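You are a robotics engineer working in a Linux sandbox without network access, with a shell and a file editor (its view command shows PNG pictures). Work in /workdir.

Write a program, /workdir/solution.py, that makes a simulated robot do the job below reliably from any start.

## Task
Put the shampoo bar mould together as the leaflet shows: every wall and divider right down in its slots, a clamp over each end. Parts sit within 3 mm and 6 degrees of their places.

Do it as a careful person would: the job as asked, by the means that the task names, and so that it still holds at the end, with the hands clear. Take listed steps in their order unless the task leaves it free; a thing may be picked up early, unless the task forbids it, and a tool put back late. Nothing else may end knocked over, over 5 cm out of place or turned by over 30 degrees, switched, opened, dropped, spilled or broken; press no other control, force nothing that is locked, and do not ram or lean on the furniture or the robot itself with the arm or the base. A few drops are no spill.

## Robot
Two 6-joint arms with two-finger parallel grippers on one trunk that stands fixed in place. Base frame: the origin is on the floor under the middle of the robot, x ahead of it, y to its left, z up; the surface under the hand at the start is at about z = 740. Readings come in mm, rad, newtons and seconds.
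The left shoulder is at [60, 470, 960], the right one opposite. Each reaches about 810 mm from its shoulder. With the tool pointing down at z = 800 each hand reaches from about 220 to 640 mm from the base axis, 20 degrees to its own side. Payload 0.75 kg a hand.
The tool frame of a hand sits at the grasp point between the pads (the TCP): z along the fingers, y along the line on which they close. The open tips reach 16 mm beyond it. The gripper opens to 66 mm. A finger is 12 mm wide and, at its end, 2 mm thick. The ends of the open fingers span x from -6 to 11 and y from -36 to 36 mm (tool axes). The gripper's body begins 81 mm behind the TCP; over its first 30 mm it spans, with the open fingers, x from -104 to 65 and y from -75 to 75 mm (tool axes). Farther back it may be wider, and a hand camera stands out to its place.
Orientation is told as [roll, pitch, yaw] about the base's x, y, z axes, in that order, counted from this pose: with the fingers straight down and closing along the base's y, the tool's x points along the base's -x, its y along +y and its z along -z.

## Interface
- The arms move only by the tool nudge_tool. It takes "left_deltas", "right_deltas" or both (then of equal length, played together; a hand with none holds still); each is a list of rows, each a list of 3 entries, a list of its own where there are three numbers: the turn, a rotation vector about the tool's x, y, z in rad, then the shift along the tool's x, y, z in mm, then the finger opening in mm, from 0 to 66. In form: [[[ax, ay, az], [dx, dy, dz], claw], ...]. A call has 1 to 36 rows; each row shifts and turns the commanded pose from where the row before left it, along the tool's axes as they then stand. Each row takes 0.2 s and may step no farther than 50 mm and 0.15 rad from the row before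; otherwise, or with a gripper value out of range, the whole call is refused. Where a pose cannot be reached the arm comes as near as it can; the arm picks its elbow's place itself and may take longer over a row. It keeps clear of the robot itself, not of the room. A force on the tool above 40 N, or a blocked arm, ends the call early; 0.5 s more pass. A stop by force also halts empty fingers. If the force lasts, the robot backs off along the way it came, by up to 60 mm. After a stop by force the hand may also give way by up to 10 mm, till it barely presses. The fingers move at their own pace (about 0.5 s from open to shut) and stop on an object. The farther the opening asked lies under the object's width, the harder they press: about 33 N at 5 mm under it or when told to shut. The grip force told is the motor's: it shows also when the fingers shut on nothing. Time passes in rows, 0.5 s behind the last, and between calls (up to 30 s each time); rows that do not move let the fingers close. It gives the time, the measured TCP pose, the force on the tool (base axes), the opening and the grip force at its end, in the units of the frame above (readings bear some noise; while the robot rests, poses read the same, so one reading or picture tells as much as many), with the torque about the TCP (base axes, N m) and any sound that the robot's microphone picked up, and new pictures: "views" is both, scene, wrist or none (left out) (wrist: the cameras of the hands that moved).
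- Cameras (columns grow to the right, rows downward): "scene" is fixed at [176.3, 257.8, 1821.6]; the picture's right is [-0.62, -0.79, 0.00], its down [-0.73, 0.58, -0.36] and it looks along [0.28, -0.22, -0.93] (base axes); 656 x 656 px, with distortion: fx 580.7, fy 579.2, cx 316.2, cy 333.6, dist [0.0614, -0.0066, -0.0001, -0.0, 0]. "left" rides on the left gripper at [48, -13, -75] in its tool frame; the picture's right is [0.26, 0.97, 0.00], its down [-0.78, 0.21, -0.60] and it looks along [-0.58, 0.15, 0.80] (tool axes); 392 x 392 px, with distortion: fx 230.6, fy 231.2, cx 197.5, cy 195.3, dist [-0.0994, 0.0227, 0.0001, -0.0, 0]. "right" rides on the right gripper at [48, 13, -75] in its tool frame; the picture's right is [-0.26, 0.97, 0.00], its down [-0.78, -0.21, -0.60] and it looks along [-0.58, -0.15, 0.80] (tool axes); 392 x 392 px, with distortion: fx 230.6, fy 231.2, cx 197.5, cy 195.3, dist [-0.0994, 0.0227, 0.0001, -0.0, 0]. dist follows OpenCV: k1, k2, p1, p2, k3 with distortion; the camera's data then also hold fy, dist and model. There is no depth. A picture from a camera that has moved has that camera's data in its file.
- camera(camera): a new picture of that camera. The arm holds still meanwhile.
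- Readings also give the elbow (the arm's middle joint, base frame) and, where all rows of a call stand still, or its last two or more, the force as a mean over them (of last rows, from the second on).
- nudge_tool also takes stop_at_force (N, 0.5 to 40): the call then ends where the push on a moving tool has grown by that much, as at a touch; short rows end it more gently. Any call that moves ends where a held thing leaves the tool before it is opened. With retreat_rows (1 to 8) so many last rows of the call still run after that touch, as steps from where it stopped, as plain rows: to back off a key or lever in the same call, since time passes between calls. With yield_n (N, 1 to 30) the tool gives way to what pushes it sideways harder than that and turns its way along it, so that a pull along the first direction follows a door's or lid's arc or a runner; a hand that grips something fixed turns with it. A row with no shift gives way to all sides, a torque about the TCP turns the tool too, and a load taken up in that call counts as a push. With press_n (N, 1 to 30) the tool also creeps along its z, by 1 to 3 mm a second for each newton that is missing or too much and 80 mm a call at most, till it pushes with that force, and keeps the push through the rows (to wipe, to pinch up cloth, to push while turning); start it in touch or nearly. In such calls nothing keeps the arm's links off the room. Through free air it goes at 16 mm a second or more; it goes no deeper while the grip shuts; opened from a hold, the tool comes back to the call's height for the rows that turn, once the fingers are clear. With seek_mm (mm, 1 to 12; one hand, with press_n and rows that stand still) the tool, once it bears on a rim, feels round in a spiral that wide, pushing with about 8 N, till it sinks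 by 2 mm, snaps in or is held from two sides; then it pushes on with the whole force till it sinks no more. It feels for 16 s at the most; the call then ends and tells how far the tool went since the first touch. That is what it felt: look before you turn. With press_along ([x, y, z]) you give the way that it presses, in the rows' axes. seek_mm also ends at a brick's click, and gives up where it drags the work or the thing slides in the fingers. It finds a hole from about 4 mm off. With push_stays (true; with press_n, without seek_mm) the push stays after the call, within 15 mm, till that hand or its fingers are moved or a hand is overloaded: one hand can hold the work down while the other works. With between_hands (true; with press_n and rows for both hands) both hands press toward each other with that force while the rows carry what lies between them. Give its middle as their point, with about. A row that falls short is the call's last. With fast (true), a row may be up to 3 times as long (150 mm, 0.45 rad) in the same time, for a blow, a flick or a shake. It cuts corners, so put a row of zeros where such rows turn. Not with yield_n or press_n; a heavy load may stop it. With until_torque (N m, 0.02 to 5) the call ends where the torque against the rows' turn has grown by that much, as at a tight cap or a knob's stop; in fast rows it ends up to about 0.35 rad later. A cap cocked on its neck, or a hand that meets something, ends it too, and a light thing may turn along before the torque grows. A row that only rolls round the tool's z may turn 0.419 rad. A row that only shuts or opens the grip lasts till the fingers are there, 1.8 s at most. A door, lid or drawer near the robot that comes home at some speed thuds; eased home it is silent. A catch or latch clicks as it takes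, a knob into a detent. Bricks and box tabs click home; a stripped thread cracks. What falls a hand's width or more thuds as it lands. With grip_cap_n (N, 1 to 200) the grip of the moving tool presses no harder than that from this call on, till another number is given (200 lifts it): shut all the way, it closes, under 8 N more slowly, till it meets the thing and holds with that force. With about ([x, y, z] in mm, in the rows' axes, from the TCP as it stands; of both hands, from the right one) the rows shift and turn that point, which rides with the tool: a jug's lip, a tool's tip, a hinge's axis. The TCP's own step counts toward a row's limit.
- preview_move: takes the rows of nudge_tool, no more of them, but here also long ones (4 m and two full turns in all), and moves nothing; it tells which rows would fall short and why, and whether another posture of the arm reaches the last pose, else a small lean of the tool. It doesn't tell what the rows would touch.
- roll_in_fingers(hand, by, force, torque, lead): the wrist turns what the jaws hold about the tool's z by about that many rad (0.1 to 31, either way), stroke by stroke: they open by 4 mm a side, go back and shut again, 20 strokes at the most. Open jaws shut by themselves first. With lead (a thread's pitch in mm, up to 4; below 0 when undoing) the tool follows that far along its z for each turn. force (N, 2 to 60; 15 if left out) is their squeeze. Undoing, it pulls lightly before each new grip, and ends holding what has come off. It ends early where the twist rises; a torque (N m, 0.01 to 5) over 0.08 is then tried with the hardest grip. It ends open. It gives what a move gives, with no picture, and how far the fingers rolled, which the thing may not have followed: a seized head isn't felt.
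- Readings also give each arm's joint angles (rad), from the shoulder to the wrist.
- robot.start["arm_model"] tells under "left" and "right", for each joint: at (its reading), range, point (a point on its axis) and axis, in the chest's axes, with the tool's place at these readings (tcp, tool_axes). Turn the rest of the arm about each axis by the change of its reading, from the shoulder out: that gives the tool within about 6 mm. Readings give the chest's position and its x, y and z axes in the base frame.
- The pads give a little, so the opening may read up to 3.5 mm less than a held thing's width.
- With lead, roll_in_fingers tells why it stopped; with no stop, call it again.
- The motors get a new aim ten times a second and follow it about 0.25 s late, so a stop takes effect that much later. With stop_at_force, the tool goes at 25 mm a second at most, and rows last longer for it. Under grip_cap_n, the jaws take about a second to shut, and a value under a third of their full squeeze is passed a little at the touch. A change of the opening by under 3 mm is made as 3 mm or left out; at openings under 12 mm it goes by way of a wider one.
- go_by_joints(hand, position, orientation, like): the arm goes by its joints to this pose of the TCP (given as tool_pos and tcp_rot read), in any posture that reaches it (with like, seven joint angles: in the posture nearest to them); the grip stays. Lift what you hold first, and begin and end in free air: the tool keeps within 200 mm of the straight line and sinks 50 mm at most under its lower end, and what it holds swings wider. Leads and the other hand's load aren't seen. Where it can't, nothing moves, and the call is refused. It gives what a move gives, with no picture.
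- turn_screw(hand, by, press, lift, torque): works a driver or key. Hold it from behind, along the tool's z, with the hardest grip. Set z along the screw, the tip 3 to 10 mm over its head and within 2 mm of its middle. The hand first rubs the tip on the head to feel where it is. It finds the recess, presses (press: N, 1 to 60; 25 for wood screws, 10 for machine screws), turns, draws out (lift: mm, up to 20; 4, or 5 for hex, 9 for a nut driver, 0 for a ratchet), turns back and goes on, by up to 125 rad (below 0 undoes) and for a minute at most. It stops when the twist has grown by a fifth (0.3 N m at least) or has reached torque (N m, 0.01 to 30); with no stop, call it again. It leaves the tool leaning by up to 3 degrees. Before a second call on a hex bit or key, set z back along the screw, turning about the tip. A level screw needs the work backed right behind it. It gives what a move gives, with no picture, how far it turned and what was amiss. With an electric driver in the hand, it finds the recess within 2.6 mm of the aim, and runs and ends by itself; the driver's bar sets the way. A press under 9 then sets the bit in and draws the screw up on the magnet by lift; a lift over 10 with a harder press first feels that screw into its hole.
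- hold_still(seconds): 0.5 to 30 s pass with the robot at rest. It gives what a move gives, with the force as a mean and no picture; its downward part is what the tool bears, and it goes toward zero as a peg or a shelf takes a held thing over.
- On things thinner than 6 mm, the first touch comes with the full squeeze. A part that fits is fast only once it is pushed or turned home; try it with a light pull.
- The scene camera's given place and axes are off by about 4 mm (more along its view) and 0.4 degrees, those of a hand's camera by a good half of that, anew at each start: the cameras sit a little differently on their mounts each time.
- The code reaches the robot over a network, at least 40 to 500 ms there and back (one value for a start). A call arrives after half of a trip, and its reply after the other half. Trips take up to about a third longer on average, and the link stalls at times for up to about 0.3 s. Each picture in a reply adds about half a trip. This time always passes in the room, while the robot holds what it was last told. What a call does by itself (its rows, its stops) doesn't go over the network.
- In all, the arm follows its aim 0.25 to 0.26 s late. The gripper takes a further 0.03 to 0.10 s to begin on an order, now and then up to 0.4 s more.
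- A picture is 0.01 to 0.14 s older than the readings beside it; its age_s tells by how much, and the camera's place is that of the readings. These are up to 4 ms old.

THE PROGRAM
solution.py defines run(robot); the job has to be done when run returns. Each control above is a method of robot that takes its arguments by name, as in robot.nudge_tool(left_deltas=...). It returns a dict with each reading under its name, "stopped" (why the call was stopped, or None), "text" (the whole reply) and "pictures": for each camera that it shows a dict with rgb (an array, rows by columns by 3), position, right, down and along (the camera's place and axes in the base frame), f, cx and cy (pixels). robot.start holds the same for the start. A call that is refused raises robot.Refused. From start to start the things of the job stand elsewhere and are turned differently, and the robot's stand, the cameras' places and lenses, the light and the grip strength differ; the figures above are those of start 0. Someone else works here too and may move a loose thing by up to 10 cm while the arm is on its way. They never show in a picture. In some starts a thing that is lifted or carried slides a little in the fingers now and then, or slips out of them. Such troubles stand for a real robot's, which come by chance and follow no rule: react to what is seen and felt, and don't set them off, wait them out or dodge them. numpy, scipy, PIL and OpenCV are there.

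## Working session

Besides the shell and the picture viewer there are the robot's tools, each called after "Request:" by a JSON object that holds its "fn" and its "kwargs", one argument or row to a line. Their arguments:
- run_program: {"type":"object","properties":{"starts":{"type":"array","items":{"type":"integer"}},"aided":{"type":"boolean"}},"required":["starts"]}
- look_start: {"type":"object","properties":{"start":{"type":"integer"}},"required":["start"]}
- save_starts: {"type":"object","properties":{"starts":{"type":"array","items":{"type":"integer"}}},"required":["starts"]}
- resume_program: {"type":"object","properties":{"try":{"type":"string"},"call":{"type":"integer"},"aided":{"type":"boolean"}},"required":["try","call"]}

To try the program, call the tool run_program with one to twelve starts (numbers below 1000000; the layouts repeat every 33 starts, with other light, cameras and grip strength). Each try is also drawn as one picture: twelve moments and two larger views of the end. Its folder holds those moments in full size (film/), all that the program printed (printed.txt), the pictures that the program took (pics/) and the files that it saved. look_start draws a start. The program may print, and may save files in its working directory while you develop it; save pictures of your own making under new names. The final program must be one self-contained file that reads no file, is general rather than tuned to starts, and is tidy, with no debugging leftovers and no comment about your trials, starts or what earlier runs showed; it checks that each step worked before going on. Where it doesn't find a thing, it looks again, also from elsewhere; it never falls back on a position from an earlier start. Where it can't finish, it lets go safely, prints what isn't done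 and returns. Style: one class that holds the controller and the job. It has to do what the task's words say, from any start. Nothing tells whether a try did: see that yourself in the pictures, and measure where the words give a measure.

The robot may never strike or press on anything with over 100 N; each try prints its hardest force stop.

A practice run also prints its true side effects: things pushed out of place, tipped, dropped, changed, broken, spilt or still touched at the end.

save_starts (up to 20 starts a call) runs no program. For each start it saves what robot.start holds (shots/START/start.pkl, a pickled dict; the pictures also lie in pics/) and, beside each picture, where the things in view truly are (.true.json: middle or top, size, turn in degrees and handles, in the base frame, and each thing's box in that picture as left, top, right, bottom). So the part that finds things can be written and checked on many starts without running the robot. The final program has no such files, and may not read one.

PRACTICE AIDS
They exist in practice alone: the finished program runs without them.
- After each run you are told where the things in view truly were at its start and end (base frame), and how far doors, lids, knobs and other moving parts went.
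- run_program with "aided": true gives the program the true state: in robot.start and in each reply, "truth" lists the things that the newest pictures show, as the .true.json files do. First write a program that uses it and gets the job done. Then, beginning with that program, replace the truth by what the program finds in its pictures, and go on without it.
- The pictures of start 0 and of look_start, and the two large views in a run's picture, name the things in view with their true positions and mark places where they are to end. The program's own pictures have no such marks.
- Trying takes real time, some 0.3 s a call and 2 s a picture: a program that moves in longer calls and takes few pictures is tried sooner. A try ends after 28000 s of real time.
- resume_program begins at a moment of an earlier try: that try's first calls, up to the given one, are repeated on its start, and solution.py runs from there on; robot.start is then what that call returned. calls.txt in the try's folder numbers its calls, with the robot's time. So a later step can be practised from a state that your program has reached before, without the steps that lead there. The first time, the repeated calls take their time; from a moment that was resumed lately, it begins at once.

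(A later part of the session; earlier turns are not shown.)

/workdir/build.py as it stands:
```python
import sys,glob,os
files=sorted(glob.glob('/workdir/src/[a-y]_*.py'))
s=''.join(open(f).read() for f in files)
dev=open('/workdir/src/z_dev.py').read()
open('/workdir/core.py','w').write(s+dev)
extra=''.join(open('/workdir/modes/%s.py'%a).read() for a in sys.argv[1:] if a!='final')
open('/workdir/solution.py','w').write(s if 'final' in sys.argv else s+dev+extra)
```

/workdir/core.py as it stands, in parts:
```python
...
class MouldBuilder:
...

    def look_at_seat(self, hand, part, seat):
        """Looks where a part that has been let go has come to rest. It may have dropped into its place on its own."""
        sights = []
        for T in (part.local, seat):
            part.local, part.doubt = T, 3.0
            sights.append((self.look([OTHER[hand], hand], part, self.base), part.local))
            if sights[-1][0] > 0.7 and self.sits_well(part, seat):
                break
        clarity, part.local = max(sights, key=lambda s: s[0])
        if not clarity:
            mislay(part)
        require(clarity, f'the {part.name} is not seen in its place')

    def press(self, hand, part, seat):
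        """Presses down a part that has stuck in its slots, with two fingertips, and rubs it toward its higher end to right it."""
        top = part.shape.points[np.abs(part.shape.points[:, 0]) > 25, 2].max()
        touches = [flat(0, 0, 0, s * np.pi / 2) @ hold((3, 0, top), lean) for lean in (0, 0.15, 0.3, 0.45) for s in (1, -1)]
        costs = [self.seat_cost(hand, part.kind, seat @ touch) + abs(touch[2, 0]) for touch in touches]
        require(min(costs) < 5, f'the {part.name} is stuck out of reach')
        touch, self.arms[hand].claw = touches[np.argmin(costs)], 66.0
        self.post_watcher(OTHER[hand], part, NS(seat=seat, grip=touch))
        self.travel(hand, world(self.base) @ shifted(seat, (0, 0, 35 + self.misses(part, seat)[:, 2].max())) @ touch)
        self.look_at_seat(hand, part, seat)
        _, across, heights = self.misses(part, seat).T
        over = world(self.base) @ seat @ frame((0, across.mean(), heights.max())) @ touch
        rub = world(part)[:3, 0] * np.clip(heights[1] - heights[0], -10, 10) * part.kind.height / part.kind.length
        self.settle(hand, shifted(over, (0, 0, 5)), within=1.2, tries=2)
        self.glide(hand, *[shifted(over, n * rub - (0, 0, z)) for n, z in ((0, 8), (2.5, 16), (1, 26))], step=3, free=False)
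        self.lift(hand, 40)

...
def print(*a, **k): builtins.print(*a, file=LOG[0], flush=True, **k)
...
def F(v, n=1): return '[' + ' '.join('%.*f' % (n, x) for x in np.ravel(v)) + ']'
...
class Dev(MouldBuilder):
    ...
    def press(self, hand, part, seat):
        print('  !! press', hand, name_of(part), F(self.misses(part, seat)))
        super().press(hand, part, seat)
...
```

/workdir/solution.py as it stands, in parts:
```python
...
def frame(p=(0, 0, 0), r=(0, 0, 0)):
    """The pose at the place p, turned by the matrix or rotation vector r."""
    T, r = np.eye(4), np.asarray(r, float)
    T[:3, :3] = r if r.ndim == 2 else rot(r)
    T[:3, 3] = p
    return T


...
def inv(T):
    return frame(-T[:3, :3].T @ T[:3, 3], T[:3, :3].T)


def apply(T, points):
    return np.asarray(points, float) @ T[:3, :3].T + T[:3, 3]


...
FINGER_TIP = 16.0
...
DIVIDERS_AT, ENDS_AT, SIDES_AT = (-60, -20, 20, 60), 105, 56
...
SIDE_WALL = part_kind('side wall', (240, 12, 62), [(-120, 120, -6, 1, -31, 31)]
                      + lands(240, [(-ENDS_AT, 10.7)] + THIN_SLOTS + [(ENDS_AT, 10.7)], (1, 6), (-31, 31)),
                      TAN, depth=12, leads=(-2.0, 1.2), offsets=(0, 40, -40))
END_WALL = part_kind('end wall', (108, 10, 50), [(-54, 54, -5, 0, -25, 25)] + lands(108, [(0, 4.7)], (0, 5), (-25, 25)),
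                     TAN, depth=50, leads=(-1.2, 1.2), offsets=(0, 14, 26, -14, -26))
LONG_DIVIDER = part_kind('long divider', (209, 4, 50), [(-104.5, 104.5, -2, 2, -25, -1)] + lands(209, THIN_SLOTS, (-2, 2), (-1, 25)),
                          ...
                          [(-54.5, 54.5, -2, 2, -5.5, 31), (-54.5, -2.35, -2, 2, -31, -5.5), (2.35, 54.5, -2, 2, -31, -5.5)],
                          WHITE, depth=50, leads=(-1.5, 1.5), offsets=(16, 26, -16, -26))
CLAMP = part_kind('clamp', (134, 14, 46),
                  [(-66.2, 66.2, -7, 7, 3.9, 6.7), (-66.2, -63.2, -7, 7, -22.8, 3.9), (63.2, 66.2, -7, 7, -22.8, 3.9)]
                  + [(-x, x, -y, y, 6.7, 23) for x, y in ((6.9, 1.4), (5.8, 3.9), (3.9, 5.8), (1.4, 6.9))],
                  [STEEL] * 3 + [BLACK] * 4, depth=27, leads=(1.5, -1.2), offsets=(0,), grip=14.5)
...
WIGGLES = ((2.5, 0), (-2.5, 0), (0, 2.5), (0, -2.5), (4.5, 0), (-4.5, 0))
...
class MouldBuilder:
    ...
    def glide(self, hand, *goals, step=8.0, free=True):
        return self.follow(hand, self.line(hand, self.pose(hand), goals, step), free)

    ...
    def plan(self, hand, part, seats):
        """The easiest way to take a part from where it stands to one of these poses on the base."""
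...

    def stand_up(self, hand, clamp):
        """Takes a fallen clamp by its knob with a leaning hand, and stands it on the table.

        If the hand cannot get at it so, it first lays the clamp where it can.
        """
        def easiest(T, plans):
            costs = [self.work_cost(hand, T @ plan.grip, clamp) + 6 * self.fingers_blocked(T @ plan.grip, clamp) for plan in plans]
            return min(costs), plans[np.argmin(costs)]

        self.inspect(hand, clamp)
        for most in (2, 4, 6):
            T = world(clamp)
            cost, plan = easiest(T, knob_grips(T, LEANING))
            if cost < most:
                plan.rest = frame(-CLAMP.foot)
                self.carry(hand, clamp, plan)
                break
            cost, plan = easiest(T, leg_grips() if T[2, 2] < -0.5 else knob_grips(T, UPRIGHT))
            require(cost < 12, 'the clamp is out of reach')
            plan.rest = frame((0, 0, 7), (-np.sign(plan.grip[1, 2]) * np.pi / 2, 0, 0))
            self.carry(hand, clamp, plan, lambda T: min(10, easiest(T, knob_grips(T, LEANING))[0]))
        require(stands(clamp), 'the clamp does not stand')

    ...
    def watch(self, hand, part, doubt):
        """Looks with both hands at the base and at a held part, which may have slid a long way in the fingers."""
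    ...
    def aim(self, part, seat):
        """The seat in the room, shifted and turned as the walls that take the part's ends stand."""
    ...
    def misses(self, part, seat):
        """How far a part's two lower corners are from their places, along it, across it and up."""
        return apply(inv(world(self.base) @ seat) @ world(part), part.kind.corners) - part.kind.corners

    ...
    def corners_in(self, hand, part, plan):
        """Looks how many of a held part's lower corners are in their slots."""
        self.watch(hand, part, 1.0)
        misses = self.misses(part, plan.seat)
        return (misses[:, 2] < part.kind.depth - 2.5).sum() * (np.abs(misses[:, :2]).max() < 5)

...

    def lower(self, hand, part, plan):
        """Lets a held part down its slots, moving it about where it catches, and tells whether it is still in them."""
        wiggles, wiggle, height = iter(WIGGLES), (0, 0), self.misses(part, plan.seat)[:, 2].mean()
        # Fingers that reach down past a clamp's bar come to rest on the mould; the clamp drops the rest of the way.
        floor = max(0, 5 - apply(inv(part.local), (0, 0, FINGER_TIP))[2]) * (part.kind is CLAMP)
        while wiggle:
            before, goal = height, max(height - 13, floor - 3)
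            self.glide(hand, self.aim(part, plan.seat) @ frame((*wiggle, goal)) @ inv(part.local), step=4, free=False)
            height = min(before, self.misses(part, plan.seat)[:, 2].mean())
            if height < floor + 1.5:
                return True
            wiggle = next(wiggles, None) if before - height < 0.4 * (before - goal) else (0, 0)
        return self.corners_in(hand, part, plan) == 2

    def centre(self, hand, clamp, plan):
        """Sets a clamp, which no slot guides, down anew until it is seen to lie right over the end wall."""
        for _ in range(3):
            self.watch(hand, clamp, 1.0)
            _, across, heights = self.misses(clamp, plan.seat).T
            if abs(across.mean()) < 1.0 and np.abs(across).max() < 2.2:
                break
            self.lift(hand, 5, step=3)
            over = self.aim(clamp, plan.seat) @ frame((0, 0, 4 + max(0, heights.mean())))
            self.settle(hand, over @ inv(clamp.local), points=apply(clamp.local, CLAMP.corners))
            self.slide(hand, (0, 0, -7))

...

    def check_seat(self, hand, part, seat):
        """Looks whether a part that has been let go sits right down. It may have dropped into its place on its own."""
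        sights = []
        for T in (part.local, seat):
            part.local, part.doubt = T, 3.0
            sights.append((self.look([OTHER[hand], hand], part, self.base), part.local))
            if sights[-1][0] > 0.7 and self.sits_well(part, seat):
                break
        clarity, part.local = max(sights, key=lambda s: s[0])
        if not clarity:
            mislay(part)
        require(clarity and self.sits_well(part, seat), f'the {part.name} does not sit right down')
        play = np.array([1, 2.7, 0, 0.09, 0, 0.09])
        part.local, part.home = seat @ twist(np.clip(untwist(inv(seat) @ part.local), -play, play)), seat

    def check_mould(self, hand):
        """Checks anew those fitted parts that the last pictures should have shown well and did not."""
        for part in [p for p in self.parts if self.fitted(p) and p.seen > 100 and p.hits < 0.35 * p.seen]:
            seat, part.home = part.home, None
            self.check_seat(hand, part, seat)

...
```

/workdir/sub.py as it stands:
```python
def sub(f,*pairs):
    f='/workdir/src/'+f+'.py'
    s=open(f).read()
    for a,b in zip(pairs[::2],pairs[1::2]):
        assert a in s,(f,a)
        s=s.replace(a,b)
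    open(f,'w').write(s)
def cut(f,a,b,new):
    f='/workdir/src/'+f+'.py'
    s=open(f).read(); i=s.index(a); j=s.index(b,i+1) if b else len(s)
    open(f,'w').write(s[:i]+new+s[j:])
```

```bash
cd /workdir && for r in 037 038 039 040; do for f in runs/${r}_*/log.txt; do echo "## $f"; grep -n -E "end|!!" $f | cut -c1-170 | head -24; done; done 2>/dev/null | head -90
```

```text
## runs/037_start209/log.txt
7:    L7 board 0.91 abs [4.0 -0.0] yaw -92 true -92 # *board 326/373 end 54/59 end 65/67 short 127/128 short 43/50 short 112/117 0.2s right jump [4.3 3.8 4.1] [-0.6 -2.5 
8:    L8 board 0.93 abs [4.0 -0.0] yaw -92 true -92 # *board 293/329 end 75/75 end 72/75 short 98/101 short 87/92 short 119/129 short 96/101 0.2s right jump [0.2 0.9 -1.7
45:== pick right end [651 -427 774] t 183.1
47:    L34 end 0.96 abs [4.4 -2.1 0.0] dyaw -0 tilt 0 # board 106/107 clamp 11/11 end 24/24 *end 127/127 short 15/20 short 59/76 short 81/89 short 142/158 0.2s right jump
49:    L35 end 0.87 rel [-2.5 0.2 -0.3] # base 145/170 board 254/282 side 299/317 side 249/271 *end 229/258 short 10/18 0.5s left jump [-0.7 0.4 1.1] [0.1 0.3 -0.4] q [1.
50:    L36 end 0.85 rel [-2.2 0.1 0.3] # base 152/159 board 183/228 side 247/271 side 280/317 *end 231/266 short 4/10 0.4s left jump [-0.1 0.1 0.6] [0.1 -0.1 -0.0] q [1.0
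51:    L37 end 0.90 rel [-2.1 -0.2 0.3] # base 148/157 board 172/206 side 203/218 side 289/307 *end 224/245 short 3/18 0.3s left jump [-0.3 0.2 0.1] [0.0 -0.0 -0.0] q [1.
52:    L38 end 0.85 rel [-3.0 -0.1 0.9] # base 167/172 board 176/214 side 188/202 side 275/299 *end 218/251 short 9/17 0.2s left jump [-0.1 -0.1 0.1] [0.1 -0.0 0.0] q [1.
53:  in2 end  near [3.1 0.0 43.9] far [3.1 -0.2 43.8] F [3 4 3] # slip [-0.9 0.1 2.9 -0.3 5.0 -0.1]
55:    L39 end 0.92 rel [-1.8 -0.7 -0.1] # base 140/151 board 154/180 side 211/228 side 259/294 *end 275/288 short 1/1 0.4s left jump [0.3 -0.0 0.3] [0.0 0.0 0.0] q [1.08
57:== pick right end [658 -285 774] t 246.9
58:    L40 base 0.86 abs [10.9 4.3] yaw -49 true 132 # *base 179/219 side 145/157 side 130/157 end 74/77 0.2s left jump [3.5 4.0 2.1] [0.1 0.3 0.2] q [1.27 -0.51 2.64 -0.
59:    L41 end 0.92 abs [8.1 -1.4 -0.0] dyaw -1 tilt 0 # board 79/79 *end 187/199 short 21/24 short 121/139 0.2s right jump [2.4 -1.5 0.5] [-0.3 -0.4 -1.2] q [0.17 1.05 0
61:    L42 end 0.90 rel [-0.5 0.7 -0.1] # base 262/300 side 399/423 side 76/88 *end 208/225 0.4s left jump [0.7 -0.5 -0.3] [0.0 0.1 0.0] q [1.27 -0.51 2.63 -0.50 0.31 0.6
62:    L43 end 0.87 rel [-1.0 0.0 -0.4] # base 255/292 side 358/380 side 70/91 *end 196/220 end 13/14 0.3s left jump [0.2 -0.0 -0.0] [-0.0 -0.0 0.0] q [1.27 -0.51 2.63 -0
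63:    L44 end 0.85 rel [-0.9 0.7 0.1] # base 266/299 side 311/350 side 82/98 *end 186/215 end 26/37 0.2s left jump [-0.1 0.0 -0.1] [0.0 -0.0 -0.0] q [1.27 -0.51 2.63 -0.
64:    L45 end 0.87 rel [-0.8 0.9 0.2] # base 259/295 side 290/313 side 82/109 *end 193/214 end 12/19 0.2s left jump [-0.2 0.1 -0.1] [-0.0 0.1 0.0] q [1.27 -0.51 2.63 -0.
65:    L46 end 0.84 rel [-0.7 0.8 0.1] # base 255/297 side 265/295 side 89/106 *end 192/213 end 20/43 0.2s left jump [-0.1 0.1 0.0] [-0.1 -0.0 0.0] q [1.27 -0.51 2.63 -0.
66:  in3 end  near [3.4 -0.6 43.4] far [3.4 0.4 42.7] F [5 15 -3] # slip [0.1 -0.2 0.9 0.2 -0.5 -0.5]
67:    L47 end 0.82 rel [-1.1 0.2 -0.8] # base 181/232 side 152/166 side 50/61 *end 146/164 end 4/6 0.3s left jump [-0.4 -0.1 0.2] [0.1 -0.0 -0.2] q [1.27 -0.51 2.63 -0.5
69:    L48 end 0.89 rel [-0.5 0.5 -0.4] # base 259/303 side 306/323 side 91/110 *end 214/234 end 12/15 0.4s left jump [-0.0 0.1 0.1] [-0.0 -0.0 0.1] q [1.27 -0.51 2.63 -0
72:    L49 base 0.97 abs [10.7 4.3] yaw -49 true 132 # *base 187/187 side 281/290 side 223/231 end 84/85 end 89/91 0.3s right jump [1.9 0.8 0.6] [-0.1 0.4 -0.1] q [1.08 -
75:    L51 base 0.97 abs [10.7 4.3] yaw -49 true 132 # *base 94/95 side 295/306 side 264/272 end 97/98 end 102/104 0.3s right jump [0.5 0.5 0.2] [-0.1 0.1 -0.0] q [1.07 0
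76:    L52 long 0.90 rel [0.7 0.3 -0.3] # base 156/169 side 341/371 side 461/485 *long 355/388 end 97/97 end 93/96 0.6s right jump [-0.1 0.3 0.3] [-0.0 0.0 0.0] q [1.07 0
## runs/038_*/log.txt
## runs/039_start209/log.txt
13:    L13 base 0.85 abs [-2.9 -2.0] yaw -46 true 134 # *base 44/53 side 162/191 side 107/139 end 128/130 0.2s left jump [-12.9 -8.2 -13.1] [1.5 -2.1 -0.7] q [1.05 0.22 1
14:    L14 base 0.93 abs [-2.8 -2.0] yaw -46 true 134 # *base 114/115 side 76/79 side 124/135 end 138/154 0.2s right jump [-6.2 1.7 -1.1] [-0.6 -1.2 1.0] q [0.86 0.43 1.5
15:    L15 end 0.90 rel [-2.2 -0.9 -4.6] # base 154/168 board 139/266 side 235/261 side 260/295 *end 259/282 short 2/7 0.5s left jump [-0.9 0.7 2.8] [-0.1 0.4 0.1] q [1.0
16:  !! sits not [-2.3 -0.4 3.0 -2.3 0.4 -0.1]
17:    L16 end 0.90 rel [-1.2 -0.7 -2.6] # base 160/169 board 159/259 side 225/259 side 262/297 *end 261/276 short 3/6 0.6s left jump [-0.4 1.3 1.1] [-0.3 -0.2 0.4] q [1.
18:  !! sits not [-1.9 -0.2 4.9 -2.0 0.3 2.0]
19:  !! press right end [-1.9 -0.2 4.9 -2.0 0.3 2.0]
20:    L17 base 0.87 abs [-2.7 -1.3] yaw -46 true 134 # *base 53/71 side 141/154 side 121/144 end 119/123 0.2s left jump [2.9 -2.3 -1.2] [-0.7 1.2 -0.3] q [1.00 0.04 2.02
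21:    L18 end 0.85 rel [-1.3 -0.4 0.0] # base 107/181 board 102/144 side 217/247 side 200/223 *end 304/314 short 35/42 0.6s left jump [0.4 0.8 1.9] [-0.6 0.1 0.8] q [0.9
22:  !! sits not [-3.6 -0.4 8.9 -3.7 0.1 3.3]
23:    L19 end 0.87 rel [-0.8 -0.1 -0.4] # base 114/186 board 105/142 side 223/249 side 207/225 *end 301/310 short 37/45 0.5s left jump [-0.2 1.0 1.0] [-0.1 0.3 0.1] q [0
24:  !! sits not [-3.1 0.0 8.4 -3.3 0.2 2.9]
25:    L20 end 0.86 rel [-0.9 0.1 -0.7] # base 171/255 board 107/143 side 221/241 side 206/229 *end 304/314 short 29/35 0.5s left jump [-0.2 1.0 1.1] [-0.2 0.3 -0.0] q [0
26:  !! sits not [-3.7 0.3 8.8 -3.9 0.5 1.9]
27:    L21 end 0.87 rel [-0.4 0.2 -0.9] # base 178/244 board 105/144 side 227/247 side 200/227 *end 298/312 short 28/35 0.5s left jump [0.2 0.6 0.6] [-0.1 0.2 0.0] q [0.9
28:  !! sits not [-3.2 0.4 8.5 -3.4 0.5 1.9]
29:  !! press right end [-3.2 0.4 8.5 -3.4 0.5 1.9]
30:    L22 end 0.88 rel [-0.6 0.0 -0.7] # base 172/235 board 126/157 side 239/259 side 205/227 *end 309/321 short 32/38 0.5s left jump [0.1 0.7 0.4] [-0.3 0.2 0.0] q [0.9
31:  !! sits not [-3.7 0.2 9.2 -3.9 0.4 1.7]
32:    L23 end 0.88 rel [-0.3 0.0 -0.6] # base 175/240 board 125/158 side 243/259 side 197/227 *end 310/321 short 36/40 0.5s left jump [0.2 0.8 0.0] [-0.2 0.1 -0.0] q [0.
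33:  !! sits not [-3.4 0.3 9.2 -3.6 0.4 1.6]
34:    L24 end 0.87 rel [-0.4 -0.0 -0.5] # base 185/260 board 108/131 side 232/248 side 198/224 *end 307/317 short 34/42 0.5s left jump [0.1 0.6 -0.2] [-0.1 0.2 0.1] q [0
35:  !! sits not [-3.7 0.2 9.7 -4.0 0.5 1.5]
36:    L25 end 0.86 rel [0.1 -0.0 -0.6] # base 176/255 board 110/132 side 230/249 side 195/223 *end 305/316 short 37/42 0.5s left jump [0.1 0.4 -0.1] [-0.1 0.1 -0.0] q [0
## runs/040_start209/log.txt
1:    L1 base 0.88 abs [0.0 1.5] yaw -46 true 134 # *base 36/43 side 173/199 side 127/145 end 140/148 0.2s left jump [-0.1 -3.0 -2.5] [0.6 -0.3 -0.1] q [1.05 0.19 1.91 -0
2:    L2 base 0.93 abs [0.1 1.4] yaw -46 true 134 # *base 45/49 side 146/156 side 151/164 end 138/144 0.2s left jump [-1.1 1.6 0.1] [-0.3 -0.1 0.2] q [1.05 0.05 2.02 -0.1
3:    L3 base 0.94 abs [0.1 1.4] yaw -46 true 134 # *base 137/142 side 88/97 side 85/93 end 201/209 0.2s right jump [-1.1 7.0 -23.3] [1.3 -2.9 0.8] q [0.84 0.73 1.08 0.00
4:    L4 end 0.92 rel [-2.7 0.2 -0.5] # base 182/192 side 241/263 side 233/265 *end 343/356 0.4s left jump [0.4 0.8 0.8] [-0.1 0.1 0.1] q [1.05 0.05 2.02 -0.12 0.33 0.16]
5:  !! sits not [-3.7 0.4 10.2 -4.1 0.7 1.3]
6:    L5 end 0.92 rel [-2.3 0.3 -0.7] # base 181/191 side 243/269 side 236/265 *end 325/341 0.4s left jump [0.1 0.2 0.3] [-0.0 0.1 -0.0] q [1.05 0.05 2.02 -0.12 0.33 0.16
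7:  !! sits not [-3.1 0.5 9.4 -3.4 0.7 1.6]
8:over tips [32.0 -0.6 38.1 -36.0 -0.6 38.0] F [-3 -3 2] [('side', [389.0, 43.0, 783.0], 5), ('side', [306.0, -38.0, 783.0], 4), ('end', [420.0, -73.0, 795.0], 5)]
9:down 10 tips [32.8 -0.0 30.4 -35.2 0.0 30.3] F [1 2 4] [('side', [389.0, 43.0, 783.0], 5), ('side', [306.0, -38.0, 783.0], 4), ('end', [420.0, -73.0, 795.0], 5)]
10:down 20 tips [32.7 -0.1 19.5 -35.3 -0.1 19.4] F [1 2 4] [('side', [389.0, 43.0, 783.0], 5), ('side', [306.0, -38.0, 783.0], 4), ('end', [420.0, -73.0, 795.0], 5)]
11:down 30 tips [32.6 -0.2 11.8 -35.4 -0.2 11.7] F [-1 -1 6] [('side', [389.0, 43.0, 783.0], 5), ('side', [306.0, -38.0, 783.0], 5), ('end', [419.0, -73.0, 795.0], 5)]
12:down 40 tips [34.4 0.2 10.7 -33.6 0.2 9.6] F [0 -0 15] [('side', [389.0, 43.0, 783.0], 4), ('side', [305.0, -38.0, 783.0], 5), ('end', [419.0, -73.0, 794.0], 4)]
13:down 50 tips [35.7 -0.3 8.2 -32.3 -0.3 6.7] F [-2 -2 23] [('side', [389.0, 43.0, 783.0], 4), ('side', [305.0, -38.0, 783.0], 5), ('end', [419.0, -74.0, 792.0], 3)]
14:down 60 tips [37.6 0.1 7.6 -30.3 0.1 5.3] F [-1 -2 34] [('side', [389.0, 43.0, 783.0], 5), ('side', [305.0, -38.0, 783.0], 5), ('end', [419.0, -74.0, 791.0], 2)]
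15:up tips [27.1 -0.6 38.5 -40.9 -0.5 41.1] F [-0 0 -6] [('side', [389.0, 43.0, 784.0], 5), ('side', [305.0, -39.0, 783.0], 5), ('end', [419.0, -74.0, 791.0], 2)]
```

```bash
cd /workdir && sed -n '/def check_seat/,/def check_mould/p' sol_036.py && cat > p25.py <<'EOF'
from sub import *
old=open('sol_036.py').read()
i=old.index('    def check_seat'); j=old.index('    def check_mould')
cut('g_job','    def look_at_seat','    def check_mould',old[i:j])
cut('g_job','    def lower(self','    def centre(self','''    def wedges(self, hand, part):
        """Looks whether a part between the side walls forces their tops apart, as it does with one end beside its slot."""
        self.watch(hand, part, 1.0)
        return sum(abs(apply(p.local, -p.kind.foot)[1]) - SIDES_AT for p in self.parts if p.kind is SIDE_WALL) > 3.3

    def lower(self, hand, part, plan):
        """Lets a held part down its slots, moving it about where it catches, and tells whether it is still in them."""
        wiggles, wiggle, height = iter(WIGGLES), (0, 0), self.misses(part, plan.seat)[:, 2].mean()
        # Fingers that reach down past a clamp's bar come to rest on the mould; the clamp drops the rest of the way.
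        floor = max(0, 5 - apply(inv(part.local), (0, 0, FINGER_TIP))[2]) * (part.kind is CLAMP)
        checked = part.kind.length > 2 * SIDES_AT
        while wiggle:
            before, goal = height, max(height - 13, floor - 3)
            self.glide(hand, self.aim(part, plan.seat) @ frame((*wiggle, goal)) @ inv(part.local), step=4, free=False)
            if not checked and self.wedges(hand, part):
                return False
            height = min(before, self.misses(part, plan.seat)[:, 2].mean())
            checked = checked or height < part.kind.depth - 14
            if height < floor + 1.5:
                return True
            if before - height > 0.4 * (before - goal):
                wiggle = (0, 0)
            else:
                wiggle = next(wiggles, None) if height > floor + 0.15 * part.kind.depth else None
        return self.corners_in(hand, part, plan) == 2

''')
sub('c_parts','leads=(-1.2, 1.2), offsets=(0, 14','leads=(-1.2, 0.8), offsets=(0, 14','leads=(-1.5, 1.5), offsets=(16','leads=(-1.5, 1.0), offsets=(16')
cut('z_dev','    def press(self','    def stand_up','''    def wedges(self, hand, part):
        bad = super().wedges(hand, part)
        tops = [abs(apply(p.local, -p.kind.foot)[1]) - SIDES_AT for p in self.parts if p.kind is SIDE_WALL]
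        print('  %sspread %.1f %s true tilts %s' % ('!! WEDGE ' * int(bad), sum(tops), F(tops), sorted({(t['centre'][0] // 20, t['tilt']) for t in self.truths if t['name'] == 'mould side'})), F(self.misses(part, self.arms[hand].plan.seat)))
        return bad
''')
EOF
python p25.py && python build.py && python -c "import ast;ast.parse(open('solution.py').read())"
```

```text
    def check_seat(self, hand, part, seat):
        """Looks whether a part that has been let go sits right down. It may have dropped into its place on its own."""
        sights = []
        for T in (part.local, seat):
            part.local, part.doubt = T, 3.0
            sights.append((self.look([OTHER[hand], hand], part, self.base), part.local))
            if sights[-1][0] > 0.7 and self.sits_well(part, seat):
                break
        clarity, part.local = max(sights, key=lambda s: s[0])
        if not clarity:
            mislay(part)
        require(clarity and self.sits_well(part, seat), f'the {part.name} does not sit right down')
        play = np.array([1, 2.7, 0, 0.09, 0, 0.09])
        part.local, part.home = seat @ twist(np.clip(untwist(inv(seat) @ part.local), -play, play)), seat

    def check_mould(self, hand):
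```

Request:
{"fn": "run_program", "kwargs": {
  "starts": [209,176,179,181,184,186,188,190,192,194,196,198],
  "aided": true
}}

```text
start 209: the program ran to its end; ended at 704 s after 464 calls; force stops 0; side effects: none; picture: runs/046_start209/film.png
truly, at the start (base frame, mm): mould base middle [486.0, -11.0, 752.0], turned 159.0 degrees; mould side middle [517.0, 305.0, 780.0], turned -90.0 degrees; mould end middle [651.0, -282.0, 774.0], turned -92.0 degrees; mould clamp middle [427.0, -380.0, 773.0], turned -168.0 degrees; mould side middle [582.0, 305.0, 780.0], turned -90.0 degrees; mould end middle [646.0, -426.0, 774.0], turned -92.0 degrees; mould clamp middle [388.0, 376.0, 767.0], turned 32.0 degrees; long divider middle [652.0, 305.0, 774.0], turned -90.0 degrees; short divider middle [516.0, -278.0, 780.0], turned -92.0 degrees; short divider middle [511.0, -422.0, 780.0], turned -92.0 degrees; short divider middle [581.0, -280.0, 780.0], turned -92.0 degrees; short divider middle [576.0, -424.0, 780.0], turned -92.0 degrees; parts board middle [549.0, -351.0, 759.0], turned -92.0 degrees
truly, at the end (base frame, mm): mould base middle [332.0, 4.0, 752.0], turned 132.0 degrees; mould side middle [374.0, 41.0, 783.0], turned 132.0 degrees; mould end middle [261.0, 81.0, 789.0], turned -138.0 degrees; mould clamp middle [403.0, -76.0, 810.0], turned -138.0 degrees; mould side middle [290.0, -34.0, 783.0], turned -48.0 degrees; mould end middle [403.0, -75.0, 789.0], turned 42.0 degrees; mould clamp middle [262.0, 81.0, 810.0], turned -138.0 degrees; long divider middle [332.0, 3.0, 789.0], turned -48.0 degrees; short divider middle [372.0, -41.0, 795.0], turned 42.0 degrees; short divider middle [346.0, -12.0, 795.0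], turned 42.0 degrees; short divider middle [319.0, 18.0, 795.0], turned -138.0 degrees; short divider middle [292.0, 48.0, 795.0], turned 42.0 degrees

start 176: the program ran to its end; ended at 769 s after 469 calls; force stops 0; side effects: none; picture: runs/046_start176/film.png
truly, at the start (base frame, mm): mould base middle [486.0, -11.0, 752.0], turned 159.0 degrees; mould side middle [517.0, 305.0, 780.0], turned -90.0 degrees; mould end middle [651.0, -282.0, 774.0], turned -92.0 degrees; mould clamp middle [427.0, -380.0, 773.0], turned -168.0 degrees; mould side middle [582.0, 305.0, 780.0], turned -90.0 degrees; mould end middle [646.0, -426.0, 774.0], turned -92.0 degrees; mould clamp middle [388.0, 376.0, 767.0], turned 32.0 degrees; long divider middle [652.0, 305.0, 774.0], turned -90.0 degrees; short divider middle [516.0, -278.0, 780.0], turned -92.0 degrees; short divider middle [511.0, -422.0, 780.0], turned -92.0 degrees; short divider middle [581.0, -280.0, 780.0], turned -92.0 degrees; short divider middle [576.0, -424.0, 780.0], turned -92.0 degrees; parts board middle [549.0, -351.0, 759.0], turned -92.0 degrees
truly, at the end (base frame, mm): mould base middle [354.0, 9.0, 752.0], turned 134.0 degrees; mould side middle [395.0, 47.0, 783.0], turned 134.0 degrees; mould end middle [281.0, 85.0, 789.0], turned -136.0 degrees; mould clamp middle [427.0, -67.0, 810.0], turned -136.0 degrees; mould side middle [313.0, -30.0, 783.0], turned -46.0 degrees; mould end middle [427.0, -66.0, 789.0], turned 44.0 degrees; mould clamp middle [281.0, 84.0, 810.0], turned -136.0 degrees; long divider middle [354.0, 9.0, 789.0], turned -46.0 degrees; short divider middle [396.0, -34.0, 795.0], turned 44.0 degrees; short divider middle [368.0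, -6.0, 795.0], turned 44.0 degrees; short divider middle [340.0, 23.0, 795.0], turned -136.0 degrees; short divider middle [312.0, 52.0, 795.0], turned 44.0 degrees

start 179: the program ran to its end; ended at 769 s after 455 calls; force stops 0; side effects: none; picture: runs/046_start179/film.png
truly, at the start (base frame, mm): mould base middle [540.0, -39.0, 752.0], turned 164.0 degrees; mould side middle [509.0, 288.0, 780.0], turned -86.0 degrees; mould end middle [648.0, -283.0, 774.0], turned -89.0 degrees; mould clamp middle [384.0, -323.0, 767.0], turned 127.0 degrees; mould side middle [574.0, 292.0, 780.0], turned -86.0 degrees; mould end middle [651.0, -427.0, 774.0], turned -89.0 degrees; mould clamp middle [415.0, 317.0, 767.0], turned -103.0 degrees; long divider middle [644.0, 297.0, 774.0], turned -86.0 degrees; short divider middle [513.0, -287.0, 780.0], turned -89.0 degrees; short divider middle [516.0, -431.0, 780.0], turned -89.0 degrees; short divider middle [578.0, -285.0, 780.0], turned -89.0 degrees; short divider middle [581.0, -429.0, 780.0], turned -89.0 degrees; parts board middle [544.0, 290.0, 759.0], turned -86.0 degrees; parts board middle [549.0, -358.0, 759.0], turned -89.0 degrees
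truly, at the end (base frame, mm): mould base middle [364.0, 4.0, 752.0], turned 124.0 degrees; mould side middle [411.0, 34.0, 783.0], turned 124.0 degrees; mould end middle [306.0, 91.0, 789.0], turned -146.0 degrees; mould clamp middle [422.0, -84.0, 810.0], turned 34.0 degrees; mould side middle [318.0, -28.0, 783.0], turned -56.0 degrees; mould end middle [423.0, -84.0, 789.0], turned 34.0 degrees; mould clamp middle [306.0, 90.0, 810.0], turned -146.0 degrees; long divider middle [365.0, 3.0, 789.0], turned -56.0 degrees; short divider middle [398.0, -47.0, 795.0], turned 34.0 degrees; short divider middle [376.0, -13.0, 795.0], turned 34.0 degrees; short divider middle [354.0, 20.0, 795.0], turned 34.0 degrees; short divider middle [332.0, 53.0, 795.0], turned 34.0 degrees

start 181: the program ran to its end; ended at 945 s after 471 calls; force stops 0; side effects: none; picture: runs/046_start181/film.png
truly, at the start (base frame, mm): mould base middle [498.0, 15.0, 752.0], turned -164.0 degrees; mould side middle [520.0, 325.0, 780.0], turned -90.0 degrees; mould end middle [655.0, -213.0, 774.0], turned -90.0 degrees; mould clamp middle [414.0, -278.0, 771.0], turned -171.0 degrees; mould side middle [585.0, 325.0, 780.0], turned -90.0 degrees; mould end middle [655.0, -357.0, 774.0], turned -90.0 degrees; mould clamp middle [422.0, 385.0, 767.0], turned 58.0 degrees; long divider middle [655.0, 325.0, 774.0], turned -90.0 degrees; short divider middle [520.0, -213.0, 780.0], turned -90.0 degrees; short divider middle [520.0, -357.0, 780.0], turned -90.0 degrees; short divider middle [585.0, -213.0, 780.0], turned -90.0 degrees; short divider middle [585.0, -357.0, 780.0], turned -90.0 degrees; parts board middle [555.0, -285.0, 759.0], turned -90.0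 degrees
truly, at the end (base frame, mm): mould base middle [340.0, 28.0, 752.0], turned 133.0 degrees; mould side middle [381.0, 65.0, 783.0], turned 133.0 degrees; mould end middle [269.0, 104.0, 789.0], turned -137.0 degrees; mould clamp middle [411.0, -49.0, 810.0], turned -137.0 degrees; mould side middle [299.0, -11.0, 783.0], turned -47.0 degrees; mould end middle [412.0, -50.0, 789.0], turned 43.0 degrees; mould clamp middle [270.0, 103.0, 810.0], turned -137.0 degrees; long divider middle [341.0, 27.0, 789.0], turned -47.0 degrees; short divider middle [381.0, -17.0, 795.0], turned 43.0 degrees; short divider middle [354.0, 12.0, 795.0], turned 43.0 degrees; short divider middle [327.0, 41.0, 795.0], turned -137.0 degrees; short divider middle [300.0, 71.0, 795.0], turned 43.0 degrees

start 184: the program ran to its end; ended at 771 s after 463 calls; force stops 0; side effects: none; picture: runs/046_start184/film.png
truly, at the start (base frame, mm): mould base middle [491.0, -4.0, 752.0], turned 161.0 degrees; mould side middle [520.0, 275.0, 780.0], turned -90.0 degrees; mould end middle [654.0, -277.0, 774.0], turned -93.0 degrees; mould clamp middle [421.0, -321.0, 771.0], turned 46.0 degrees; mould side middle [585.0, 275.0, 780.0], turned -90.0 degrees; mould end middle [646.0, -420.0, 774.0], turned -93.0 degrees; mould clamp middle [439.0, 324.0, 773.0], turned -36.0 degrees; long divider middle [655.0, 275.0, 774.0], turned -90.0 degrees; short divider middle [520.0, -269.0, 780.0], turned -93.0 degrees; short divider middle [512.0, -413.0, 780.0], turned -93.0 degrees; short divider middle [585.0, -273.0, 780.0], turned -93.0 degrees; short divider middle [576.0, -416.0, 780.0], turned -93.0 degrees; parts board middle [551.0, -343.0, 759.0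], turned -93.0 degrees
truly, at the end (base frame, mm): mould base middle [352.0, -12.0, 752.0], turned 132.0 degrees; mould side middle [394.0, 25.0, 783.0], turned 132.0 degrees; mould end middle [282.0, 65.0, 789.0], turned -138.0 degrees; mould clamp middle [423.0, -90.0, 810.0], turned 43.0 degrees; mould side middle [311.0, -50.0, 783.0], turned -48.0 degrees; mould end middle [423.0, -90.0, 789.0], turned 42.0 degrees; mould clamp middle [281.0, 65.0, 810.0], turned -138.0 degrees; long divider middle [353.0, -13.0, 789.0], turned -48.0 degrees; short divider middle [393.0, -57.0, 795.0], turned 42.0 degrees; short divider middle [366.0, -27.0, 795.0], turned 42.0 degrees; short divider middle [339.0, 2.0, 795.0], turned -138.0 degrees; short divider middle [312.0, 32.0, 795.0], turned 42.0 degrees

start 186: the program ran to its end; ended at 835 s after 505 calls; force stops 0; side effects: none; picture: runs/046_start186/film.png
truly, at the start (base frame, mm): mould base middle [560.0, 18.0, 752.0], turned -88.0 degrees; mould side middle [523.0, 315.0, 780.0], turned -90.0 degrees; mould end middle [650.0, -211.0, 774.0], turned -89.0 degrees; mould clamp middle [374.0, -280.0, 767.0], turned -135.0 degrees; mould side middle [588.0, 315.0, 780.0], turned -90.0 degrees; mould end middle [652.0, -355.0, 774.0], turned -89.0 degrees; mould clamp middle [378.0, 354.0, 767.0], turned -1.0 degrees; long divider middle [658.0, 315.0, 774.0], turned -90.0 degrees; short divider middle [515.0, -213.0, 780.0], turned -89.0 degrees; short divider middle [518.0, -357.0, 780.0], turned -89.0 degrees; short divider middle [580.0, -212.0, 780.0], turned -89.0 degrees; short divider middle [582.0, -356.0, 780.0], turned -89.0 degrees; parts board middle [551.0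, -285.0, 759.0], turned -89.0 degrees; parts board middle [558.0, 315.0, 759.0], turned -90.0 degrees; teal t-shirt middle [556.0, -568.0, 776.0], its own corners (two of the hem, then the upper outer ends) [[569.0, -650.0, 746.0], [552.0, -581.0, 745.0], [660.0, -521.0, 745.0], [481.0, -625.0, 745.0]], the middle of its top edge [581.0, -490.0, 750.0], 19% lying open; laundry tub middle [565.0, -576.0, 782.0], turned -90.0 degrees
truly, at the end (base frame, mm): mould base middle [341.0, 11.0, 752.0], turned -55.0 degrees; mould side middle [387.0, 44.0, 783.0], turned 125.0 degrees; mould end middle [401.0, -75.0, 789.0], turned 35.0 degrees; mould clamp middle [401.0, -74.0, 810.0], turned -145.0 degrees; mould side middle [295.0, -21.0, 783.0], turned -55.0 degrees; mould end middle [280.0, 98.0, 789.0], turned -145.0 degrees; mould clamp middle [281.0, 97.0, 810.0], turned 35.0 degrees; long divider middle [340.0, 12.0, 789.0], turned -55.0 degrees; short divider middle [375.0, -38.0, 795.0], turned 35.0 degrees; short divider middle [352.0, -5.0, 795.0], turned 35.0 degrees; short divider middle [329.0, 28.0, 795.0], turned -145.0 degrees; short divider middle [306.0, 61.0, 795.0], turned 35.0 degrees

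start 188: the program ran to its end; ended at 808 s after 515 calls; force stops 0; side effects: none; picture: runs/046_start188/film.png
truly, at the start (base frame, mm): mould base middle [528.0, -37.0, 752.0], turned -89.0 degrees; mould side middle [514.0, 273.0, 780.0], turned -86.0 degrees; mould end middle [653.0, -270.0, 774.0], turned -90.0 degrees; mould clamp middle [370.0, -350.0, 763.0], turned 66.0 degrees; mould side middle [579.0, 278.0, 780.0], turned -86.0 degrees; mould end middle [653.0, -414.0, 774.0], turned -90.0 degrees; mould clamp middle [377.0, 329.0, 767.0], turned 129.0 degrees; long divider middle [648.0, 283.0, 774.0], turned -86.0 degrees; short divider middle [518.0, -270.0, 780.0], turned -90.0 degrees; short divider middle [518.0, -414.0, 780.0], turned -90.0 degrees; short divider middle [583.0, -270.0, 780.0], turned -90.0 degrees; short divider middle [583.0, -414.0, 780.0], turned -90.0 degrees; parts board middle [549.0, 276.0, 759.0], turned -86.0 degrees; parts board middle [553.0, -342.0, 759.0], turned -90.0 degrees
truly, at the end (base frame, mm): mould base middle [347.0, -31.0, 752.0], turned -55.0 degrees; mould side middle [393.0, 1.0, 783.0], turned 125.0 degrees; mould clamp middle [406.0, -116.0, 810.0], turned 35.0 degrees; mould side middle [301.0, -62.0, 783.0], turned -55.0 degrees; mould end middle [287.0, 56.0, 789.0], turned -145.0 degrees; mould clamp middle [287.0, 55.0, 810.0], turned 35.0 degrees; long divider middle [347.0, -30.0, 789.0], turned -55.0 degrees; short divider middle [381.0, -79.0, 795.0], turned 35.0 degrees; short divider middle [358.0, -46.0, 795.0], turned 35.0 degrees; short divider middle [336.0, -14.0, 795.0], turned 35.0 degrees; short divider middle [313.0, 19.0, 795.0], turned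 35.0 degrees

start 190: the program ran to its end; ended at 1160 s after 553 calls; force stops 0; side effects: none; picture: runs/046_start190/film.png
truly, at the start (base frame, mm): mould base middle [492.0, -56.0, 752.0], turned 9.0 degrees; mould side middle [507.0, 275.0, 780.0], turned -94.0 degrees; mould end middle [655.0, -263.0, 774.0], turned -90.0 degrees; mould clamp middle [440.0, -353.0, 774.0], turned -80.0 degrees; mould side middle [572.0, 270.0, 780.0], turned -94.0 degrees; mould end middle [655.0, -407.0, 774.0], turned -90.0 degrees; mould clamp middle [434.0, 344.0, 767.0], turned -133.0 degrees; long divider middle [642.0, 265.0, 774.0], turned -94.0 degrees; short divider middle [520.0, -263.0, 780.0], turned -90.0 degrees; short divider middle [520.0, -407.0, 780.0], turned -90.0 degrees; short divider middle [585.0, -263.0, 780.0], turned -90.0 degrees; short divider middle [585.0, -407.0, 780.0], turned -90.0 degrees; parts board middle [555.0, -335.0, 759.0], turned -90.0 degrees; parts board middle [542.0, 273.0, 759.0], turned -94.0 degrees
truly, at the end (base frame, mm): mould base middle [345.0, 7.0, 752.0], turned -48.0 degrees; mould side middle [387.0, 45.0, 783.0], turned 132.0 degrees; mould end middle [276.0, 87.0, 789.0], turned -138.0 degrees; mould clamp middle [414.0, -70.0, 810.0], turned -139.0 degrees; mould side middle [303.0, -30.0, 783.0], turned -48.0 degrees; mould end middle [416.0, -70.0, 789.0], turned 42.0 degrees; mould clamp middle [323.0, 213.0, 763.0], turned -2.0 degrees; long divider middle [345.0, 8.0, 789.0], turned -48.0 degrees; short divider middle [385.0, -37.0, 795.0], turned 42.0 degrees; short divider middle [359.0, -7.0, 795.0], turned 42.0 degrees; short divider middle [332.0, 23.0, 795.0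], turned -138.0 degrees; short divider middle [305.0, 53.0, 795.0], turned 42.0 degrees

start 192: the program ran to its end; ended at 884 s after 547 calls; force stops 0; side effects: none; picture: runs/046_start192/film.png
truly, at the start (base frame, mm): mould base middle [478.0, 60.0, 752.0], turned -173.0 degrees; mould side middle [489.0, 382.0, 780.0], turned -90.0 degrees; mould end middle [658.0, -191.0, 774.0], turned -93.0 degrees; mould clamp middle [455.0, -254.0, 774.0], turned -93.0 degrees; mould side middle [554.0, 382.0, 780.0], turned -90.0 degrees; mould end middle [651.0, -335.0, 774.0], turned -93.0 degrees; mould clamp middle [379.0, 467.0, 767.0], turned 179.0 degrees; long divider middle [624.0, 381.0, 774.0], turned -90.0 degrees; short divider middle [523.0, -185.0, 780.0], turned -93.0 degrees; short divider middle [516.0, -329.0, 780.0], turned -93.0 degrees; short divider middle [588.0, -188.0, 780.0], turned -93.0 degrees; short divider middle [581.0, -332.0, 780.0], turned -93.0 degrees; parts board middle [555.0, -259.0, 759.0], turned -93.0 degrees
truly, at the end (base frame, mm): mould base middle [353.0, 39.0, 752.0], turned 130.0 degrees; mould side middle [396.0, 75.0, 783.0], turned 130.0 degrees; mould end middle [285.0, 119.0, 789.0], turned -140.0 degrees; mould clamp middle [422.0, -42.0, 810.0], turned -140.0 degrees; mould side middle [311.0, 2.0, 783.0], turned -50.0 degrees; mould end middle [422.0, -42.0, 789.0], turned 40.0 degrees; mould clamp middle [285.0, 118.0, 810.0], turned -139.0 degrees; long divider middle [354.0, 38.0, 789.0], turned -50.0 degrees; short divider middle [393.0, -8.0, 795.0], turned 40.0 degrees; short divider middle [367.0, 23.0, 795.0], turned 40.0 degrees; short divider middle [341.0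, 53.0, 795.0], turned -140.0 degrees; short divider middle [315.0, 84.0, 795.0], turned 40.0 degrees

start 194: the program ran to its end; ended at 787 s after 442 calls; force stops 0; side effects: none; picture: runs/046_start194/film.png
truly, at the start (base frame, mm): mould base middle [528.0, -29.0, 752.0], turned -12.0 degrees; mould side middle [514.0, 267.0, 780.0], turned -89.0 degrees; mould end middle [655.0, -263.0, 774.0], turned -90.0 degrees; mould clamp middle [367.0, -340.0, 767.0], turned 16.0 degrees; mould side middle [579.0, 267.0, 780.0], turned -89.0 degrees; mould end middle [655.0, -407.0, 774.0], turned -90.0 degrees; mould clamp middle [441.0, 317.0, 774.0], turned 119.0 degrees; long divider middle [649.0, 268.0, 774.0], turned -89.0 degrees; short divider middle [520.0, -263.0, 780.0], turned -90.0 degrees; short divider middle [520.0, -407.0, 780.0], turned -90.0 degrees; short divider middle [585.0, -263.0, 780.0], turned -90.0 degrees; short divider middle [585.0, -407.0, 780.0], turned -90.0 degrees; parts board middle [555.0, -335.0, 759.0], turned -90.0 degrees; parts board middle [549.0, 267.0, 759.0], turned -89.0 degrees
truly, at the end (base frame, mm): mould base middle [359.0, 1.0, 752.0], turned -46.0 degrees; mould side middle [399.0, 40.0, 783.0], turned 134.0 degrees; mould end middle [286.0, 78.0, 789.0], turned -136.0 degrees; mould clamp middle [431.0, -74.0, 810.0], turned 43.0 degrees; mould side middle [318.0, -37.0, 783.0], turned -46.0 degrees; mould end middle [431.0, -74.0, 789.0], turned 44.0 degrees; mould clamp middle [287.0, 76.0, 810.0], turned 44.0 degrees; long divider middle [359.0, 2.0, 789.0], turned -46.0 degrees; short divider middle [400.0, -42.0, 795.0], turned 44.0 degrees; short divider middle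 [372.0, -13.0, 795.0], turned 44.0 degrees; short divider middle [345.0, 16.0, 795.0], turned 44.0 degrees; short divider middle [317.0, 45.0, 795.0], turned 44.0 degrees

start 196: the program ran to its end; ended at 800 s after 460 calls; force stops 0; side effects: none; picture: runs/046_start196/film.png
truly, at the start (base frame, mm): mould base middle [560.0, -25.0, 752.0], turned -92.0 degrees; mould side middle [505.0, 286.0, 780.0], turned -96.0 degrees; mould end middle [657.0, -269.0, 774.0], turned -91.0 degrees; mould clamp middle [432.0, -335.0, 772.0], turned 148.0 degrees; mould side middle [570.0, 279.0, 780.0], turned -96.0 degrees; mould end middle [655.0, -413.0, 774.0], turned -91.0 degrees; mould clamp middle [420.0, 384.0, 763.0], turned -121.0 degrees; long divider middle [640.0, 273.0, 774.0], turned -96.0 degrees; short divider middle [522.0, -268.0, 780.0], turned -91.0 degrees; short divider middle [520.0, -412.0, 780.0], turned -91.0 degrees; short divider middle [587.0, -269.0, 780.0], turned -91.0 degrees; short divider middle [585.0, -413.0, 780.0], turned -91.0 degrees; parts board middle [556.0, -340.0, 759.0], turned -91.0 degrees; parts board middle [540.0, 282.0, 759.0], turned -96.0 degrees
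truly, at the end (base frame, mm): mould base middle [337.0, -24.0, 752.0], turned -53.0 degrees; mould side middle [382.0, 9.0, 783.0], turned 127.0 degrees; mould end middle [275.0, 60.0, 789.0], turned -143.0 degrees; mould clamp middle [399.0, -109.0, 810.0], turned 36.0 degrees; mould side middle [292.0, -58.0, 783.0], turned -53.0 degrees; mould end middle [400.0, -109.0, 789.0], turned 37.0 degrees; mould clamp middle [275.0, 60.0, 810.0], turned -143.0 degrees; long divider middle [338.0, -25.0, 789.0], turned -53.0 degrees; short divider middle [374.0, -73.0, 795.0], turned 37.0 degrees; short divider middle [350.0, -41.0, 795.0], turned 37.0 degrees; short divider middle [326.0, -9.0, 795.0], turned 37.0 degrees; short divider middle [302.0, 23.0, 795.0], turned 37.0 degrees

start 198: the program ran to its end; ended at 897 s after 480 calls; force stops 0; side effects: none; picture: runs/046_start198/film.png
truly, at the start (base frame, mm): mould base middle [481.0, 50.0, 752.0], turned -28.0 degrees; mould side middle [501.0, 375.0, 780.0], turned -88.0 degrees; mould end middle [649.0, -188.0, 774.0], turned -90.0 degrees; mould clamp middle [448.0, -259.0, 774.0], turned -90.0 degrees; mould side middle [566.0, 377.0, 780.0], turned -88.0 degrees; mould end middle [648.0, -332.0, 774.0], turned -90.0 degrees; mould clamp middle [435.0, 411.0, 774.0], turned 72.0 degrees; long divider middle [636.0, 380.0, 774.0], turned -88.0 degrees; short divider middle [514.0, -187.0, 780.0], turned -90.0 degrees; short divider middle [513.0, -331.0, 780.0], turned -90.0 degrees; short divider middle [579.0, -187.0, 780.0], turned -90.0 degrees; short divider middle [578.0, -331.0, 780.0], turned -90.0 degrees; parts board middle [548.0, -259.0, 759.0], turned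 -90.0 degrees
truly, at the end (base frame, mm): mould base middle [365.0, 54.0, 752.0], turned -49.0 degrees; mould side middle [407.0, 91.0, 783.0], turned 131.0 degrees; mould end middle [296.0, 134.0, 789.0], turned -139.0 degrees; mould clamp middle [433.0, -25.0, 810.0], turned -140.0 degrees; mould side middle [322.0, 17.0, 783.0], turned -49.0 degrees; mould end middle [435.0, -25.0, 789.0], turned 41.0 degrees; mould clamp middle [296.0, 133.0, 810.0], turned 41.0 degrees; long divider middle [365.0, 55.0, 789.0], turned -49.0 degrees; short divider middle [405.0, 9.0, 795.0], turned 41.0 degrees; short divider middle [378.0, 40.0, 795.0], turned 41.0 degrees; short divider middle [352.0, 70.0, 795.0], turned -139.0 degrees; short divider middle [326.0, 100.0, 795.0], turned 41.0 degrees
```

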